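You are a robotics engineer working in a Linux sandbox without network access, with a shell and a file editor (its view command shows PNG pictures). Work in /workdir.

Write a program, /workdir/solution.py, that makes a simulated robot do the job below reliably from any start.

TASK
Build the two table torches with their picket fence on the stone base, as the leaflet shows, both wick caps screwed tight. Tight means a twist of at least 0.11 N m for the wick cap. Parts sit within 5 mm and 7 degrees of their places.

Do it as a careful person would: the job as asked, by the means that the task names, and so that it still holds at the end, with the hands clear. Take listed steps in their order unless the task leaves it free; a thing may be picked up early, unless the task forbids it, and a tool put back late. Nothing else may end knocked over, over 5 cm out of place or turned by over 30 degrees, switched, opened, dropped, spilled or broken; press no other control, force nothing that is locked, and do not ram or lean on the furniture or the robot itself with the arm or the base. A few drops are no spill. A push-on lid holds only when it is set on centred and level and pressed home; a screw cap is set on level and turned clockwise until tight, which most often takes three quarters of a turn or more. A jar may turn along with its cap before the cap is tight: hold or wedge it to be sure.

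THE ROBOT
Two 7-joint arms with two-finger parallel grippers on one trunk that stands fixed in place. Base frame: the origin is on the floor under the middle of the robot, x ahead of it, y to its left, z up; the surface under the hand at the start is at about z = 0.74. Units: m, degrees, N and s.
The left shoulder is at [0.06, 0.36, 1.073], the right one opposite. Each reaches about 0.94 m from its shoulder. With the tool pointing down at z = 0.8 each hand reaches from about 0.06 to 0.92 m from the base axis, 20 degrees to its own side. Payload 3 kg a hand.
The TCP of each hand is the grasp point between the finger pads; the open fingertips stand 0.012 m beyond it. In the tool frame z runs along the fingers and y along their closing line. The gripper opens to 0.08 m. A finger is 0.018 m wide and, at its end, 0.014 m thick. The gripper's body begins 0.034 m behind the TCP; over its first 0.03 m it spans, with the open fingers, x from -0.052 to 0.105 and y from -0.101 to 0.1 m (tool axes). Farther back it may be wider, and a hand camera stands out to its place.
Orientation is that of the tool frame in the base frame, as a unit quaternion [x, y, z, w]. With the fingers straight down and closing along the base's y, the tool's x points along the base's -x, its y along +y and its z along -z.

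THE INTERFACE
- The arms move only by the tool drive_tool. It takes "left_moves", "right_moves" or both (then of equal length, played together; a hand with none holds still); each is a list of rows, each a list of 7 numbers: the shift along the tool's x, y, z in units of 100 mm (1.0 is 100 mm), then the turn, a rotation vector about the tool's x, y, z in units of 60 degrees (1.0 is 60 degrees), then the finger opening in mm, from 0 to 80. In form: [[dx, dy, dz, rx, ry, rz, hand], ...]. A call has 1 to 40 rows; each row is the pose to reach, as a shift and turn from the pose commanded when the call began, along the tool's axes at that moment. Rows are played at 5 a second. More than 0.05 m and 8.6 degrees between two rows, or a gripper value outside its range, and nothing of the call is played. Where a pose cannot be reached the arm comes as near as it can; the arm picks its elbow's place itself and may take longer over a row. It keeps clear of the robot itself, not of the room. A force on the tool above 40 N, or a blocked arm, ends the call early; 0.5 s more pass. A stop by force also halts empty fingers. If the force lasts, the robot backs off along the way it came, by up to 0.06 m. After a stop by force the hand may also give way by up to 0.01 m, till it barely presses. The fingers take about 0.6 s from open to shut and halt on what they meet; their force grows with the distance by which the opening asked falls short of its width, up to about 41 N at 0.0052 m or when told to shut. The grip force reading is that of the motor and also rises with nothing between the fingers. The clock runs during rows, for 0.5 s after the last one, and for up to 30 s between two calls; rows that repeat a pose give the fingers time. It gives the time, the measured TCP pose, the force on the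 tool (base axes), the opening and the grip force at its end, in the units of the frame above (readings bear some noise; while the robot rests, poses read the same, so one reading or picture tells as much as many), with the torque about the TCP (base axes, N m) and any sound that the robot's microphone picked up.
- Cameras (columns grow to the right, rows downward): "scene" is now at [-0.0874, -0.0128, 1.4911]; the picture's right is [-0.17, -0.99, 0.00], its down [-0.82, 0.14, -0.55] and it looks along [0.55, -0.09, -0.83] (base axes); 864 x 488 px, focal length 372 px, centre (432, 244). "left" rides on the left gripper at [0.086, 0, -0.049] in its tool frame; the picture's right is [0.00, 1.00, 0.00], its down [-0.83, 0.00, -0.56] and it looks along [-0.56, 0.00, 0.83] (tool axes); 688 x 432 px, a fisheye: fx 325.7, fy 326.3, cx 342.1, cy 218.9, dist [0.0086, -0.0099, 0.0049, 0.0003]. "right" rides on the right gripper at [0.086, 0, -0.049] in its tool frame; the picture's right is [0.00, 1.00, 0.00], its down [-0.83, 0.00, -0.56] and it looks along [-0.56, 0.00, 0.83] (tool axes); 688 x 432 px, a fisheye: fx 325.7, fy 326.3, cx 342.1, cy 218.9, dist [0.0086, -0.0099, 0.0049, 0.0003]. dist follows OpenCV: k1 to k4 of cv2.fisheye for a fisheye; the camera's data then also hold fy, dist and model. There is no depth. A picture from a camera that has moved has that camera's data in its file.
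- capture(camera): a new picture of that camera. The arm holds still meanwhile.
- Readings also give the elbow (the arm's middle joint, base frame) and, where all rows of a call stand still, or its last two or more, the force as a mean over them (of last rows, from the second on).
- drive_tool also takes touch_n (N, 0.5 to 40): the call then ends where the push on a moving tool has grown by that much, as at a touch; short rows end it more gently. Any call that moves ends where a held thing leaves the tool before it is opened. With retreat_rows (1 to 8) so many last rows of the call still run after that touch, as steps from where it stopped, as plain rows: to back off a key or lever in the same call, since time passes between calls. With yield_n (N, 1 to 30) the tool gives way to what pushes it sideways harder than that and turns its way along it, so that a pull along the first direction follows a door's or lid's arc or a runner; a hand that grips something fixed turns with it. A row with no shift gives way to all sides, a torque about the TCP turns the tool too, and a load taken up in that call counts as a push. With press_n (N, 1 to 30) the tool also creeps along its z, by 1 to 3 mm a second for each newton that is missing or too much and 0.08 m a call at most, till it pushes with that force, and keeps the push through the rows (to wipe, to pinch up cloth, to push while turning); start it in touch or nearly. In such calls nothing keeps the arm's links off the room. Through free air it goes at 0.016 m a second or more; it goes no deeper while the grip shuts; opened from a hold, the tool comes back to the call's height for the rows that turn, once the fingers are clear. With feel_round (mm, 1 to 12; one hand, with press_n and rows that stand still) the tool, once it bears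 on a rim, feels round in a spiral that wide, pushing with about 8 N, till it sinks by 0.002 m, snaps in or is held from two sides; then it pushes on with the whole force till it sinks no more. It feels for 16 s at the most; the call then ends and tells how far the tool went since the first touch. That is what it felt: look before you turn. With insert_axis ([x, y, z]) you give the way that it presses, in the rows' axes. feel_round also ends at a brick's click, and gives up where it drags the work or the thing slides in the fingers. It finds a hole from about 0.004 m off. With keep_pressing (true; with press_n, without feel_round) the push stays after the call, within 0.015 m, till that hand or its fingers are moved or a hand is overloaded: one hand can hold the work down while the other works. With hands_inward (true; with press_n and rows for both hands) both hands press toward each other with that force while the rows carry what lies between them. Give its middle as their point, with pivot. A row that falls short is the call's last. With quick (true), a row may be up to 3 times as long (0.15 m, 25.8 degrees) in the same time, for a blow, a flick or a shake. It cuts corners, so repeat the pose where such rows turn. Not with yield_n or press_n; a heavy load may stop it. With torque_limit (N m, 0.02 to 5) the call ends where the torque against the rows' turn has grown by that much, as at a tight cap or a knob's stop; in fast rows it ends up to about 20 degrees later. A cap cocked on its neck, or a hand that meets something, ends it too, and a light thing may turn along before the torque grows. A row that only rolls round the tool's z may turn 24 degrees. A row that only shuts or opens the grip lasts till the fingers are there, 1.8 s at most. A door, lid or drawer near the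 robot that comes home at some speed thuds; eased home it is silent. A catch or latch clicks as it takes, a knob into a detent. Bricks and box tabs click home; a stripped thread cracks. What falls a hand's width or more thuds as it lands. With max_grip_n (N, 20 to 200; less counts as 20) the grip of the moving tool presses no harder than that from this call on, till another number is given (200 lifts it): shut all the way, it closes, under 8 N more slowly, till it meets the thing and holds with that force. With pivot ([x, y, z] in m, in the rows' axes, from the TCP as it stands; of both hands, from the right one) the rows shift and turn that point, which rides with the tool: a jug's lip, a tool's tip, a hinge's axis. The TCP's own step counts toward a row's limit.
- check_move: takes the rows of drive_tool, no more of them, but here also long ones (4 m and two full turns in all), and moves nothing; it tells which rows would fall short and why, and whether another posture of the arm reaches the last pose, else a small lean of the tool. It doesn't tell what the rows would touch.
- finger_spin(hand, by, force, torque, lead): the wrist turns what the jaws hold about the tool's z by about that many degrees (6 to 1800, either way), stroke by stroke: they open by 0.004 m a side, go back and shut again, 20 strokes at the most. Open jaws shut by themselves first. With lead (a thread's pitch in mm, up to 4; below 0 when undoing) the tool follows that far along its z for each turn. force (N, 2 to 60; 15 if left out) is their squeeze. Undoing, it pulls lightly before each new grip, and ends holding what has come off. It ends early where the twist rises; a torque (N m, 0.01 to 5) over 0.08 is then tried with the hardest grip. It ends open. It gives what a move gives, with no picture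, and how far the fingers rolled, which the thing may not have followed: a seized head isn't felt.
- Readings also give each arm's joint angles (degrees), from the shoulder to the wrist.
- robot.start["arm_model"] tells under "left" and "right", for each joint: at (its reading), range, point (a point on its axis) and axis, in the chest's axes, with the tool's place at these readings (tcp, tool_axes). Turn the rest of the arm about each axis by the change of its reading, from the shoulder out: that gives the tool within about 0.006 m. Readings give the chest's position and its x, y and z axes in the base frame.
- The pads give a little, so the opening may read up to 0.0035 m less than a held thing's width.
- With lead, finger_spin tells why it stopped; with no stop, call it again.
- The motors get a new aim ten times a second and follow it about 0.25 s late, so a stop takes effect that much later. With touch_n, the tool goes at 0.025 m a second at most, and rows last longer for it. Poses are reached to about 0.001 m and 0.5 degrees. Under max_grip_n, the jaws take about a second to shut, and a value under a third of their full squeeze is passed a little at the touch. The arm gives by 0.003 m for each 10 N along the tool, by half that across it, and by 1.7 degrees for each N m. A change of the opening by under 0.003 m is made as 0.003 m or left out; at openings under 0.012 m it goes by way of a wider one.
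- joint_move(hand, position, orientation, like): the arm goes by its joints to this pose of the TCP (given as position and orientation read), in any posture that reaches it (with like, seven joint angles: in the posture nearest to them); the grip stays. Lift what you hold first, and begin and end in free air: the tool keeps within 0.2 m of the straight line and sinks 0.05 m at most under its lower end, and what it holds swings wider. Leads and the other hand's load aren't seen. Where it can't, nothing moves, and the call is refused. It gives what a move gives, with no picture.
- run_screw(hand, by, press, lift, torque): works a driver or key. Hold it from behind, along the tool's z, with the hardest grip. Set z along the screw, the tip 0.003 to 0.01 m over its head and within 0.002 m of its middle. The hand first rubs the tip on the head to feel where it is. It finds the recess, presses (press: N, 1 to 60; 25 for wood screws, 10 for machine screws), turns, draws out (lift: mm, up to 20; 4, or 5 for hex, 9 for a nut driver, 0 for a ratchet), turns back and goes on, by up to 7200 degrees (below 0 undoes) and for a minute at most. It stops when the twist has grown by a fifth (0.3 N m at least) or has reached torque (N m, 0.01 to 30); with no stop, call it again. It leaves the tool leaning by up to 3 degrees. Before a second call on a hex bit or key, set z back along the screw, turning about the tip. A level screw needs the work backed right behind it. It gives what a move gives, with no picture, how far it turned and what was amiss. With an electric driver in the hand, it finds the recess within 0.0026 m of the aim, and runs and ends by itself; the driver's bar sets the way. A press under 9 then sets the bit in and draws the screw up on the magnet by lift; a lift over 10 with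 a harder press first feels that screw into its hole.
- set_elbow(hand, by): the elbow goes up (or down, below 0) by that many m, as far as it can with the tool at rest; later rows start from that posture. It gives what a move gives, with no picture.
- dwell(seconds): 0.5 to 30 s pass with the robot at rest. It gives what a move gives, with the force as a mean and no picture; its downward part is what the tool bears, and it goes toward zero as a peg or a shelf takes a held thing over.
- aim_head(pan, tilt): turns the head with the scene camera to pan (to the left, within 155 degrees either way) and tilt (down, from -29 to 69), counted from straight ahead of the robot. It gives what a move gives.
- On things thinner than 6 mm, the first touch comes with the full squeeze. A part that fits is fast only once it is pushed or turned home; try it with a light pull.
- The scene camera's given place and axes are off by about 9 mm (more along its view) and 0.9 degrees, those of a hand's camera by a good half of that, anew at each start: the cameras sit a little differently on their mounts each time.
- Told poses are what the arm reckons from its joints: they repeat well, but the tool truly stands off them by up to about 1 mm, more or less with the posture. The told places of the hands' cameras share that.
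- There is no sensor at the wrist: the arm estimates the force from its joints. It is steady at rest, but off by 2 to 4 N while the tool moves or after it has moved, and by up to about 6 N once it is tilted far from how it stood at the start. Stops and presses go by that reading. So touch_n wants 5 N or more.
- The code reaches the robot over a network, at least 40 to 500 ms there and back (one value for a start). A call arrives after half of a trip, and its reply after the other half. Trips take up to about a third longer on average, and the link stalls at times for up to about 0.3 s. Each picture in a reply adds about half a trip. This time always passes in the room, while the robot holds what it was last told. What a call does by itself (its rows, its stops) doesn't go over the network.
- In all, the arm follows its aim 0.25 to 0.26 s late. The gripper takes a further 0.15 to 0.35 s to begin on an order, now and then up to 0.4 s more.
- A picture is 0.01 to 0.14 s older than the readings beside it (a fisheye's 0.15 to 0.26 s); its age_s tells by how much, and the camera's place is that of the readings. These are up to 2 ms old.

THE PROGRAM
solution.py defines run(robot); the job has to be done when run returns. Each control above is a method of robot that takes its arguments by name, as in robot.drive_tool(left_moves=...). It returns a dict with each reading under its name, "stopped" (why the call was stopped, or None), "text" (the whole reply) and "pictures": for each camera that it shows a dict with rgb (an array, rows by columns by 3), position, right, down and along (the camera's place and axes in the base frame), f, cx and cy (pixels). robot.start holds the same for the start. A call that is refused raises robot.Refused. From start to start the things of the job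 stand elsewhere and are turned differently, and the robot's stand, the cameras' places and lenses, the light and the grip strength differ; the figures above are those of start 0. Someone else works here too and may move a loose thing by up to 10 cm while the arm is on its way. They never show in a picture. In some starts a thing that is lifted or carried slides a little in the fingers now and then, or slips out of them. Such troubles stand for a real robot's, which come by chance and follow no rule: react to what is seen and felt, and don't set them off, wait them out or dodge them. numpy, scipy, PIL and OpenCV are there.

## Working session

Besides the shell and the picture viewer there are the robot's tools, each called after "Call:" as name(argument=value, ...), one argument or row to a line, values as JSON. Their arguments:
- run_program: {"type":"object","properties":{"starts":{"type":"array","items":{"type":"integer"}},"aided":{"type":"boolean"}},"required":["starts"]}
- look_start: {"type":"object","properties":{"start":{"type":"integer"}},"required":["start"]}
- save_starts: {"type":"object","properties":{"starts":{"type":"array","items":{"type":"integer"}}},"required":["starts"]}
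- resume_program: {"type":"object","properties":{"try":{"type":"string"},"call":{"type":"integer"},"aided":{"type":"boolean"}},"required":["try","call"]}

Start 0 reads:
clock: 0.0
left_position: [0.4516, 0.178, 1.0302]
left_orientation: [0.0, 1.0, 0.0, -0.001]
left_wrist_force: [0.0, 0.0, 0.0]
left_wrist_torque: [0.0, 0.0, 0.0]
left_width: 0.08
left_gripper_force: 0.1
left_joint angles: [16.3, -17.2, 8.5, 143.5, 3.1, 53.6, 22.5]
left_elbow: [0.0421, 0.3529, 1.3991]
right_position: [0.6306, -0.2424, 1.007]
right_orientation: [0.0, 1.0, 0.001, -0.001]
right_wrist_force: [0.0, 0.0, 0.0]
right_wrist_torque: [0.0, 0.0, 0.0]
right_width: 0.08
right_gripper_force: 0.0
right_joint angles: [7.0, 9.8, 4.8, 115.9, -0.9, 54.4, 12.3]
right_elbow: [0.193, -0.3371, 1.3712]
chest position: [-0.0, -0.0001, 1.0729]
chest axes: [[1.0, -0.0002, 0.0], [0.0002, 1.0, 0.0], [0.0, 0.0, 1.0]]
head pan, tilt: [-9.5, 56.4]
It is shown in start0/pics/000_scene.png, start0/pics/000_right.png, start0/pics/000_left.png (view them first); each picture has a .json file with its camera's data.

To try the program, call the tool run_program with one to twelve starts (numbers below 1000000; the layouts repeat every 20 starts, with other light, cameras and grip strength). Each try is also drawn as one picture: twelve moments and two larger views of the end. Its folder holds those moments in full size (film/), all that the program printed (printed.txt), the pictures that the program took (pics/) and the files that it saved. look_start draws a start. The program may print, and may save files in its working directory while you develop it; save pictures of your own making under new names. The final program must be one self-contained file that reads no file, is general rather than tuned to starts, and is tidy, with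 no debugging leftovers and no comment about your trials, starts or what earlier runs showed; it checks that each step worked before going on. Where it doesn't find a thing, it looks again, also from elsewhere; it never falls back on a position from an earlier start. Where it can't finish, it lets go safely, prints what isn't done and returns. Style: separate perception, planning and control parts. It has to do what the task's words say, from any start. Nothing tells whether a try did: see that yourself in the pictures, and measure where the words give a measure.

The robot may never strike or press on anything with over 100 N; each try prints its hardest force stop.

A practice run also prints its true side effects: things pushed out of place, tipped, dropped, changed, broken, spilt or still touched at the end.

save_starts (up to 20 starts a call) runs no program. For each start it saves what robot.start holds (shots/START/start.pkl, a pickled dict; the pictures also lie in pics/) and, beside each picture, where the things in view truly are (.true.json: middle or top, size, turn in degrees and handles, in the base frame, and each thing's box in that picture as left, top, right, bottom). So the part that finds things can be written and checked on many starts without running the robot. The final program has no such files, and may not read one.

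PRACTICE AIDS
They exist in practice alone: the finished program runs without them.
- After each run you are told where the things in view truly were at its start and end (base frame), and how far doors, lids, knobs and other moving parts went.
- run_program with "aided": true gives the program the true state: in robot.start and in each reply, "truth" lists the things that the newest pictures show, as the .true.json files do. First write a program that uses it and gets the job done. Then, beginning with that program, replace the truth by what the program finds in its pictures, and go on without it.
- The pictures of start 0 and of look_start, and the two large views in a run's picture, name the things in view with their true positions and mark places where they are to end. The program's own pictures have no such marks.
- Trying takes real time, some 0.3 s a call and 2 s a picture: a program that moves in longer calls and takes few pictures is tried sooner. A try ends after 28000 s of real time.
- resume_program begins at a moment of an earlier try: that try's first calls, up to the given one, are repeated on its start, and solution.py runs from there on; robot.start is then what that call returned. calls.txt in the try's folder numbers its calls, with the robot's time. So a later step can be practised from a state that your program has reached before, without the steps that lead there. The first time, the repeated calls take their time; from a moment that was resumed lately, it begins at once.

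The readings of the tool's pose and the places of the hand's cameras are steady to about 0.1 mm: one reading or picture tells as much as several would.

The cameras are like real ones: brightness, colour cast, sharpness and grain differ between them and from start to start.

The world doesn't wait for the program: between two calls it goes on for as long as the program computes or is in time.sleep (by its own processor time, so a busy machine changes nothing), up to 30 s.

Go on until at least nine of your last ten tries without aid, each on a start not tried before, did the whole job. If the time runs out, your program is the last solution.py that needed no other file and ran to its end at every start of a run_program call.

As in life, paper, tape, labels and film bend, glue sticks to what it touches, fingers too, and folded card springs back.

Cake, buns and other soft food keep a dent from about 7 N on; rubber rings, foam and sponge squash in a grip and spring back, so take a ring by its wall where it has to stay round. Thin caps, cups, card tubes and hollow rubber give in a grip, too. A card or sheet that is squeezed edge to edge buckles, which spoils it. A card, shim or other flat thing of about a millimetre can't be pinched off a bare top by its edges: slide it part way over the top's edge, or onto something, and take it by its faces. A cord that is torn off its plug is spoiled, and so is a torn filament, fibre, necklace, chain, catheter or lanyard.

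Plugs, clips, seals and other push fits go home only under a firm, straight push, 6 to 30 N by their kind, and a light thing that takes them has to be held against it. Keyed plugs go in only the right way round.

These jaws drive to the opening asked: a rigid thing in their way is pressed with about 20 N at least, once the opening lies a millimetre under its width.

```bash
cd /workdir; ls -laR . | head -50; for f in start0/pics/*.json; do echo $f; cat $f; echo; done; nproc; free -g; python3 -c "import cv2, scipy, numpy; print(cv2.__version__, scipy.__version__, numpy.__version__)"; pip list 2>/dev/null
```

```text
.:
total 16
drwxr-xr-x  4 agent agent 4096 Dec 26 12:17 .
drwxr-xr-x 22 root  root  4096 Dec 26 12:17 ..
drwxr-xr-x  2 agent agent 4096 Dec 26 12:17 pics
drwxr-xr-x  3 agent agent 4096 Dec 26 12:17 start0

./pics:
total 8
drwxr-xr-x 2 agent agent 4096 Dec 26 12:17 .
drwxr-xr-x 4 agent agent 4096 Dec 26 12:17 ..

./start0:
total 12
drwxr-xr-x 3 agent agent 4096 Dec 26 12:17 .
drwxr-xr-x 4 agent agent 4096 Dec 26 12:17 ..
drwxr-xr-x 2 agent agent 4096 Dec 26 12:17 pics

./start0/pics:
total 1300
drwxr-xr-x 2 agent agent   4096 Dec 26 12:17 .
drwxr-xr-x 3 agent agent   4096 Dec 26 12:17 ..
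-rw-r--r-- 1 agent agent    268 Jan  1  1970 000_left.json
-rw-r--r-- 1 agent agent 414874 Jan  1  1970 000_left.png
-rw-r--r-- 1 agent agent    272 Jan  1  1970 000_right.json
-rw-r--r-- 1 agent agent 379216 Jan  1  1970 000_right.png
-rw-r--r-- 1 agent agent    200 Jan  1  1970 000_scene.json
-rw-r--r-- 1 agent agent 511490 Jan  1  1970 000_scene.png
start0/pics/000_left.json
{"position": [0.3656, 0.1778, 1.0794], "right": [0.0, 1.0, 0.0003], "down": [0.8276, -0.0002, 0.5613], "along": [0.5613, 0.0002, -0.8276], "f": 325.7, "cx": 342.1, "cy": 218.9, "fy": 326.3, "dist": [0.0086, -0.0099, 0.0049, 0.0003], "model": "fisheye", "age_s": 0.202}
start0/pics/000_right.json
{"position": [0.5464, -0.2426, 1.0564], "right": [0.0003, 1.0, 0.0009], "down": [0.8275, -0.0008, 0.5615], "along": [0.5615, 0.0006, -0.8275], "f": 325.7, "cx": 342.1, "cy": 218.9, "fy": 326.3, "dist": [0.0086, -0.0099, 0.0049, 0.0003], "model": "fisheye", "age_s": 0.195}
start0/pics/000_scene.json
{"position": [-0.0874, -0.0128, 1.4911], "right": [-0.1658, -0.9862, 0.0], "down": [-0.8217, 0.1382, -0.553], "along": [0.5453, -0.0917, -0.8332], "f": 371.7, "cx": 432.0, "cy": 244.0, "age_s": 0.041}
2
               total        used        free      shared  buff/cache   available
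Mem:               3           0           3           0           0           3
Swap:              0           0           0
4.12.0 1.16.1 2.3.5
```

View /workdir/start0/pics/000_scene.png

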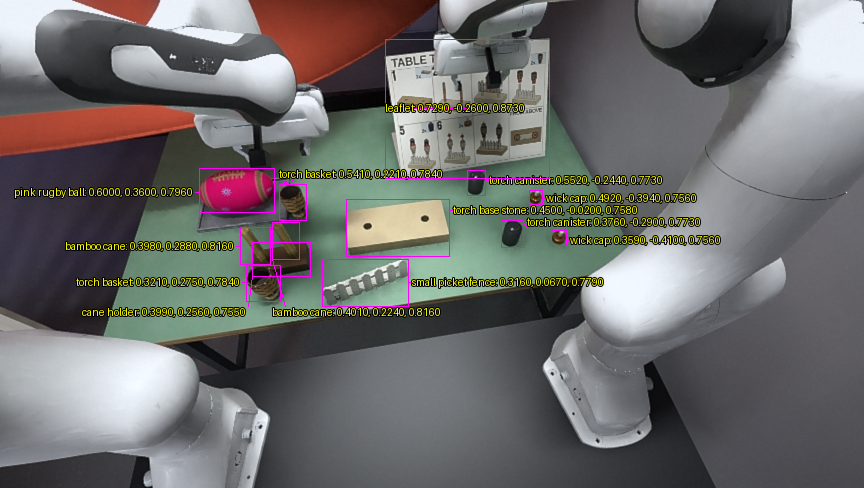

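View /workdir/start0/pics/000_right.png

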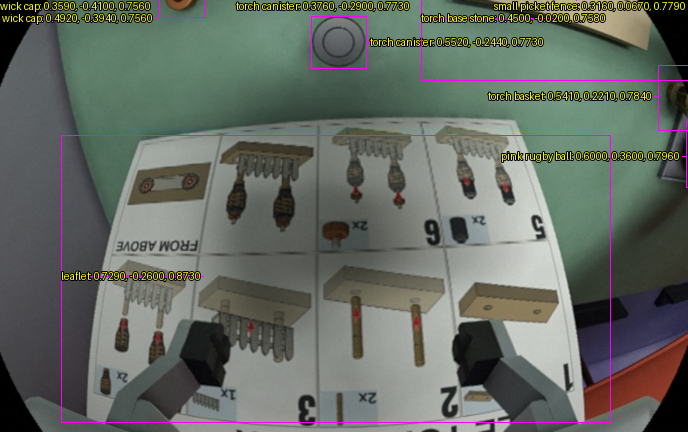

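View /workdir/start0/pics/000_left.png

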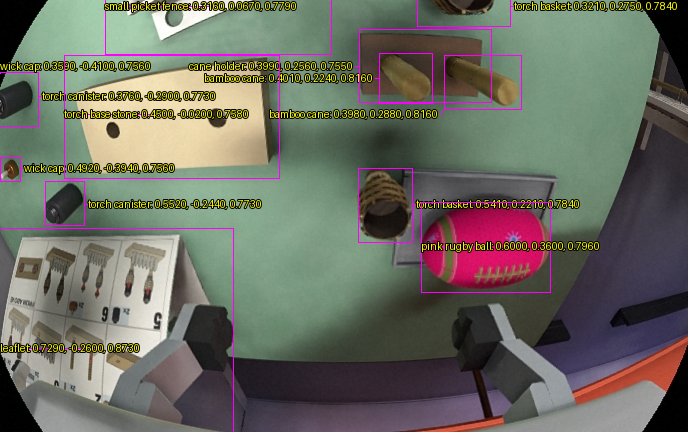

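Call:
save_starts(
  starts=[0,1,2,3,4,5,6,7,8,9,10,11,12,13,14,15,16,17,18,19],
)

```text
shots/0: start.pkl, pics/000_scene.true.json, pics/000_right.true.json, pics/000_left.true.json
shots/1: start.pkl, pics/000_scene.true.json, pics/000_right.true.json, pics/000_left.true.json
shots/2: start.pkl, pics/000_scene.true.json, pics/000_right.true.json, pics/000_left.true.json
shots/3: start.pkl, pics/000_scene.true.json, pics/000_right.true.json, pics/000_left.true.json
shots/4: start.pkl, pics/000_scene.true.json, pics/000_right.true.json, pics/000_left.true.json
shots/5: start.pkl, pics/000_scene.true.json, pics/000_right.true.json, pics/000_left.true.json
shots/6: start.pkl, pics/000_scene.true.json, pics/000_right.true.json, pics/000_left.true.json
shots/7: start.pkl, pics/000_scene.true.json, pics/000_right.true.json, pics/000_left.true.json
shots/8: start.pkl, pics/000_scene.true.json, pics/000_right.true.json, pics/000_left.true.json
shots/9: start.pkl, pics/000_scene.true.json, pics/000_right.true.json, pics/000_left.true.json
shots/10: start.pkl, pics/000_scene.true.json, pics/000_right.true.json, pics/000_left.true.json
shots/11: start.pkl, pics/000_scene.true.json, pics/000_right.true.json, pics/000_left.true.json
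shots/12: start.pkl, pics/000_scene.true.json, pics/000_right.true.json, pics/000_left.true.json
shots/13: start.pkl, pics/000_scene.true.json, pics/000_right.true.json, pics/000_left.true.json
shots/14: start.pkl, pics/000_scene.true.json, pics/000_right.true.json, pics/000_left.true.json
shots/15: start.pkl, pics/000_scene.true.json, pics/000_right.true.json, pics/000_left.true.json
shots/16: start.pkl, pics/000_scene.true.json, pics/000_right.true.json, pics/000_left.true.json
shots/17: start.pkl, pics/000_scene.true.json, pics/000_right.true.json, pics/000_left.true.json
shots/18: start.pkl, pics/000_scene.true.json, pics/000_right.true.json, pics/000_left.true.json
shots/19: start.pkl, pics/000_scene.true.json, pics/000_right.true.json, pics/000_left.true.json
```

```bash
cd /workdir; ls -R shots/0; cat shots/0/pics/000_scene.true.json; echo; python3 -c "
import pickle
s=pickle.load(open('shots/0/start.pkl','rb'))
for k,v in s.items():
    if k=='pictures':
        for c,p in v.items(): print(c,{a:(b if a!='rgb' else b.shape) for a,b in p.items()})
    else: print(k,':',v)
"
```

```text
shots/0:
pics
start.pkl

shots/0/pics:
000_left.json
000_left.png
000_left.true.json
000_right.json
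000_right.png
000_right.true.json
000_scene.json
000_scene.png
000_scene.true.json
{"time_s": 0.0, "things": [{"name": "small picket fence", "centre": [0.316, 0.067, 0.779], "size": [0.19, 0.043, 0.078], "yaw": -76.0, "tilt": 0, "foot_top_z": [0.74, 0.818], "box": [322, 259, 408, 306]}, {"name": "bamboo cane", "centre": [0.398, 0.288, 0.816], "size": [0.02, 0.02, 0.14], "yaw": -88.0, "tilt": 0, "foot_top_z": [0.746, 0.886], "box": [240, 227, 270, 264]}, {"name": "torch basket", "centre": [0.321, 0.275, 0.784], "size": [0.053, 0.053, 0.088], "yaw": -9.0, "tilt": 0, "foot_top_z": [0.74, 0.828], "box": [246, 265, 280, 301]}, {"name": "torch canister", "centre": [0.552, -0.244, 0.773], "size": [0.042, 0.042, 0.065], "yaw": -41.0, "tilt": 0, "foot_top_z": [0.74, 0.805], "box": [467, 170, 485, 195]}, {"name": "bamboo cane", "centre": [0.401, 0.224, 0.816], "size": [0.02, 0.02, 0.14], "yaw": -88.0, "tilt": 0, "foot_top_z": [0.746, 0.886], "box": [272, 222, 299, 259]}, {"name": "torch basket", "centre": [0.541, 0.221, 0.784], "size": [0.053, 0.053, 0.088], "yaw": 168.0, "tilt": 0, "foot_top_z": [0.74, 0.828], "box": [279, 184, 306, 220]}, {"name": "torch canister", "centre": [0.376, -0.29, 0.773], "size": [0.042, 0.042, 0.065], "yaw": 103.0, "tilt": 0, "foot_top_z": [0.74, 0.805], "box": [501, 220, 523, 247]}, {"name": "wick cap", "centre": [0.359, -0.41, 0.756], "size": [0.032, 0.032, 0.033], "yaw": 6.0, "tilt": 0, "foot_top_z": [0.74, 0.773], "box": [551, 230, 566, 245]}, {"name": "wick cap", "centre": [0.492, -0.394, 0.756], "size": [0.032, 0.032, 0.033], "yaw": 177.0, "tilt": 0, "foot_top_z": [0.74, 0.773], "box": [529, 190, 542, 204]}, {"name": "leaflet", "centre": [0.729, -0.26, 0.873], "size": [0.42, 0.193, 0.265], "yaw": -87.0, "tilt": 0, "foot_top_z": [0.74, 1.005], "box":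 [385, 39, 549, 178]}, {"name": "cane holder", "centre": [0.399, 0.256, 0.755], "size": [0.12, 0.06, 0.03], "yaw": -88.0, "tilt": 0, "foot_top_z": [0.74, 0.77], "box": [252, 242, 310, 276]}, {"name": "pink rugby ball", "centre": [0.6, 0.36, 0.796], "size": [0.176, 0.104, 0.104], "yaw": -87.0, "tilt": 0, "foot_top_z": [0.744, 0.848], "box": [199, 168, 274, 212]}, {"name": "torch base stone", "centre": [0.45, -0.02, 0.758], "size": [0.24, 0.11, 0.036], "yaw": -90.0, "tilt": 0, "foot_top_z": [0.74, 0.776], "box": [346, 199, 449, 256]}]}
stopped : None
text : clock: 0.0
left_position: [0.4516, 0.178, 1.0302]
left_orientation: [0.0, 1.0, 0.0, -0.001]
left_wrist_force: [0.0, 0.0, 0.0]
left_wrist_torque: [0.0, 0.0, 0.0]
left_width: 0.08
left_gripper_force: 0.1
left_joint angles: [16.3, -17.2, 8.5, 143.5, 3.1, 53.6, 22.5]
left_elbow: [0.0421, 0.3529, 1.3991]
right_position: [0.6306, -0.2424, 1.007]
right_orientation: [0.0, 1.0, 0.001, -0.001]
right_wrist_force: [0.0, 0.0, 0.0]
right_wrist_torque: [0.0, 0.0, 0.0]
right_width: 0.08
right_gripper_force: 0.0
right_joint angles: [7.0, 9.8, 4.8, 115.9, -0.9, 54.4, 12.3]
right_elbow: [0.193, -0.3371, 1.3712]
chest position: [-0.0, -0.0001, 1.0729]
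chest axes: [[1.0, -0.0002, 0.0], [0.0002, 1.0, 0.0], [0.0, 0.0, 1.0]]
head pan, tilt: [-9.5, 56.4]
clock : 0.0
left_position : [0.4516, 0.178, 1.0302]
left_orientation : [0.0, 1.0, 0.0, -0.001]
left_wrist_force : [0.0, 0.0, 0.0]
left_wrist_torque : [0.0, 0.0, 0.0]
left_width : 0.08
left_gripper_force : 0.1
left_joint angles : [16.3, -17.2, 8.5, 143.5, 3.1, 53.6, 22.5]
left_elbow : [0.0421, 0.3529, 1.3991]
right_position : [0.6306, -0.2424, 1.007]
right_orientation : [0.0, 1.0, 0.001, -0.001]
right_wrist_force : [0.0, 0.0, 0.0]
right_wrist_torque : [0.0, 0.0, 0.0]
right_width : 0.08
right_gripper_force : 0.0
right_joint angles : [7.0, 9.8, 4.8, 115.9, -0.9, 54.4, 12.3]
right_elbow : [0.193, -0.3371, 1.3712]
chest position : [-0.0, -0.0001, 1.0729]
chest axes : [[1.0, -0.0002, 0.0], [0.0002, 1.0, 0.0], [0.0, 0.0, 1.0]]
head pan, tilt : [-9.5, 56.4]
scene {'position': array([-0.0874, -0.0128,  1.4911]), 'right': array([-0.1658, -0.9862,  0.    ]), 'down': array([-0.8217,  0.1382, -0.553 ]), 'along': array([ 0.5453, -0.0917, -0.8332]), 'f': 371.7, 'cx': 432.0, 'cy': 244.0, 'age_s': 0.041, 'rgb': (488, 864, 3)}
right {'position': array([ 0.5464, -0.2426,  1.0564]), 'right': array([3.e-04, 1.e+00, 9.e-04]), 'down': array([ 8.275e-01, -8.000e-04,  5.615e-01]), 'along': array([ 5.615e-01,  6.000e-04, -8.275e-01]), 'f': 325.7, 'cx': 342.1, 'cy': 218.9, 'fy': 326.3, 'dist': array([ 0.0086, -0.0099,  0.0049,  0.0003]), 'model': 'fisheye', 'age_s': 0.195, 'rgb': (432, 688, 3)}
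left {'position': array([0.3656, 0.1778, 1.0794]), 'right': array([0.e+00, 1.e+00, 3.e-04]), 'down': array([ 8.276e-01, -2.000e-04,  5.613e-01]), 'along': array([ 5.613e-01,  2.000e-04, -8.276e-01]), 'f': 325.7, 'cx': 342.1, 'cy': 218.9, 'fy': 326.3, 'dist': array([ 0.0086, -0.0099,  0.0049,  0.0003]), 'model': 'fisheye', 'age_s': 0.202, 'rgb': (432, 688, 3)}
arm_model : {'left': {'at': [16.27, -17.25, 8.46, 143.54, 3.11, 53.63, 22.54], 'range': [[-164.0, 164.0], [-99.0, 99.0], [-164.0, 164.0], [6.0, 174.0], [-164.0, 164.0], [-33.0, 179.0], [-209.0, 119.0]], 'point': [[0.06, 0.36, 0.0], [0.06, 0.36, 0.0], [-0.0299, 0.3862, 0.3018], [0.0415, 0.3528, 0.326], [0.3704, 0.2116, 0.1642], [0.3704, 0.2116, 0.1642], [0.4516, 0.178, 0.0571]], 'axis': [[0.0, 0.0, -1.0], [0.2802, 0.96, 0.0], [0.2846, -0.0831, -0.955], [0.412, 0.9102, 0.0436], [-0.7433, 0.308, 0.5939], [0.3828, 0.9238, 0.0], [0.0011, -0.0004, 1.0]], 'slides': [False, False, False, False, False, False, False], 'tcp': [0.4514, 0.1781, -0.0429], 'tool_axes': [[-1.0, -0.0006, 0.0011], [-0.0006, 1.0, 0.0004], [-0.0011, 0.0004, -1.0]]}, 'right': {'at': [7.0, 9.75, 4.83, 115.88, -0.92, 54.44, 12.31], 'range': [[-164.0, 164.0], [-99.0, 99.0], [-164.0, 164.0], [6.0, 174.0], [-164.0, 164.0], [-33.0, 179.0], [-209.0, 119.0]], 'point': [[0.06, -0.36, 0.0], [0.06, -0.36, 0.0], [0.1131, -0.3535, 0.3114], [0.1927, -0.3367, 0.2975], [0.5449, -0.2611, 0.141], [0.5449, -0.2611, 0.141], [0.6308, -0.2423, 0.034]], 'axis': [[0.0, 0.0, 1.0], [-0.1218, 0.9926, 0.0], [0.1681, 0.0206, 0.9855], [-0.2038, 0.9789, 0.0143], [0.7943, 0.1738, -0.5821], [-0.213, 0.9771, 0.0012], [-0.0009, 0.001, -1.0]], 'slides': [False, False, False, False, False, False, False], 'tcp': [0.6307, -0.2422, -0.066], 'tool_axes': [[-1.0, 0.0002, 0.0009], [0.0002, 1.0,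 0.001], [-0.0009, 0.001, -1.0]]}}
```

```bash
cd /workdir; mkdir -p view; python3 -c "
import pickle,cv2,numpy as np
for g in range(4):
    ims=[]
    for i in range(g*6,min(20,g*6+6)):
        s=pickle.load(open(f'shots/{i}/start.pkl','rb'))
        im=s['pictures']['scene']['rgb'][:,:,::-1].copy()
        cv2.putText(im,str(i),(10,30),0,1,(0,255,255),2)
        ims.append(im)
    while len(ims)<6: ims.append(ims[0]*0)
    cv2.imwrite(f'view/scenes{g}.png',np.vstack([np.hstack(ims[k:k+2]) for k in (0,2,4)]))
"
```

```text
(no output)
```

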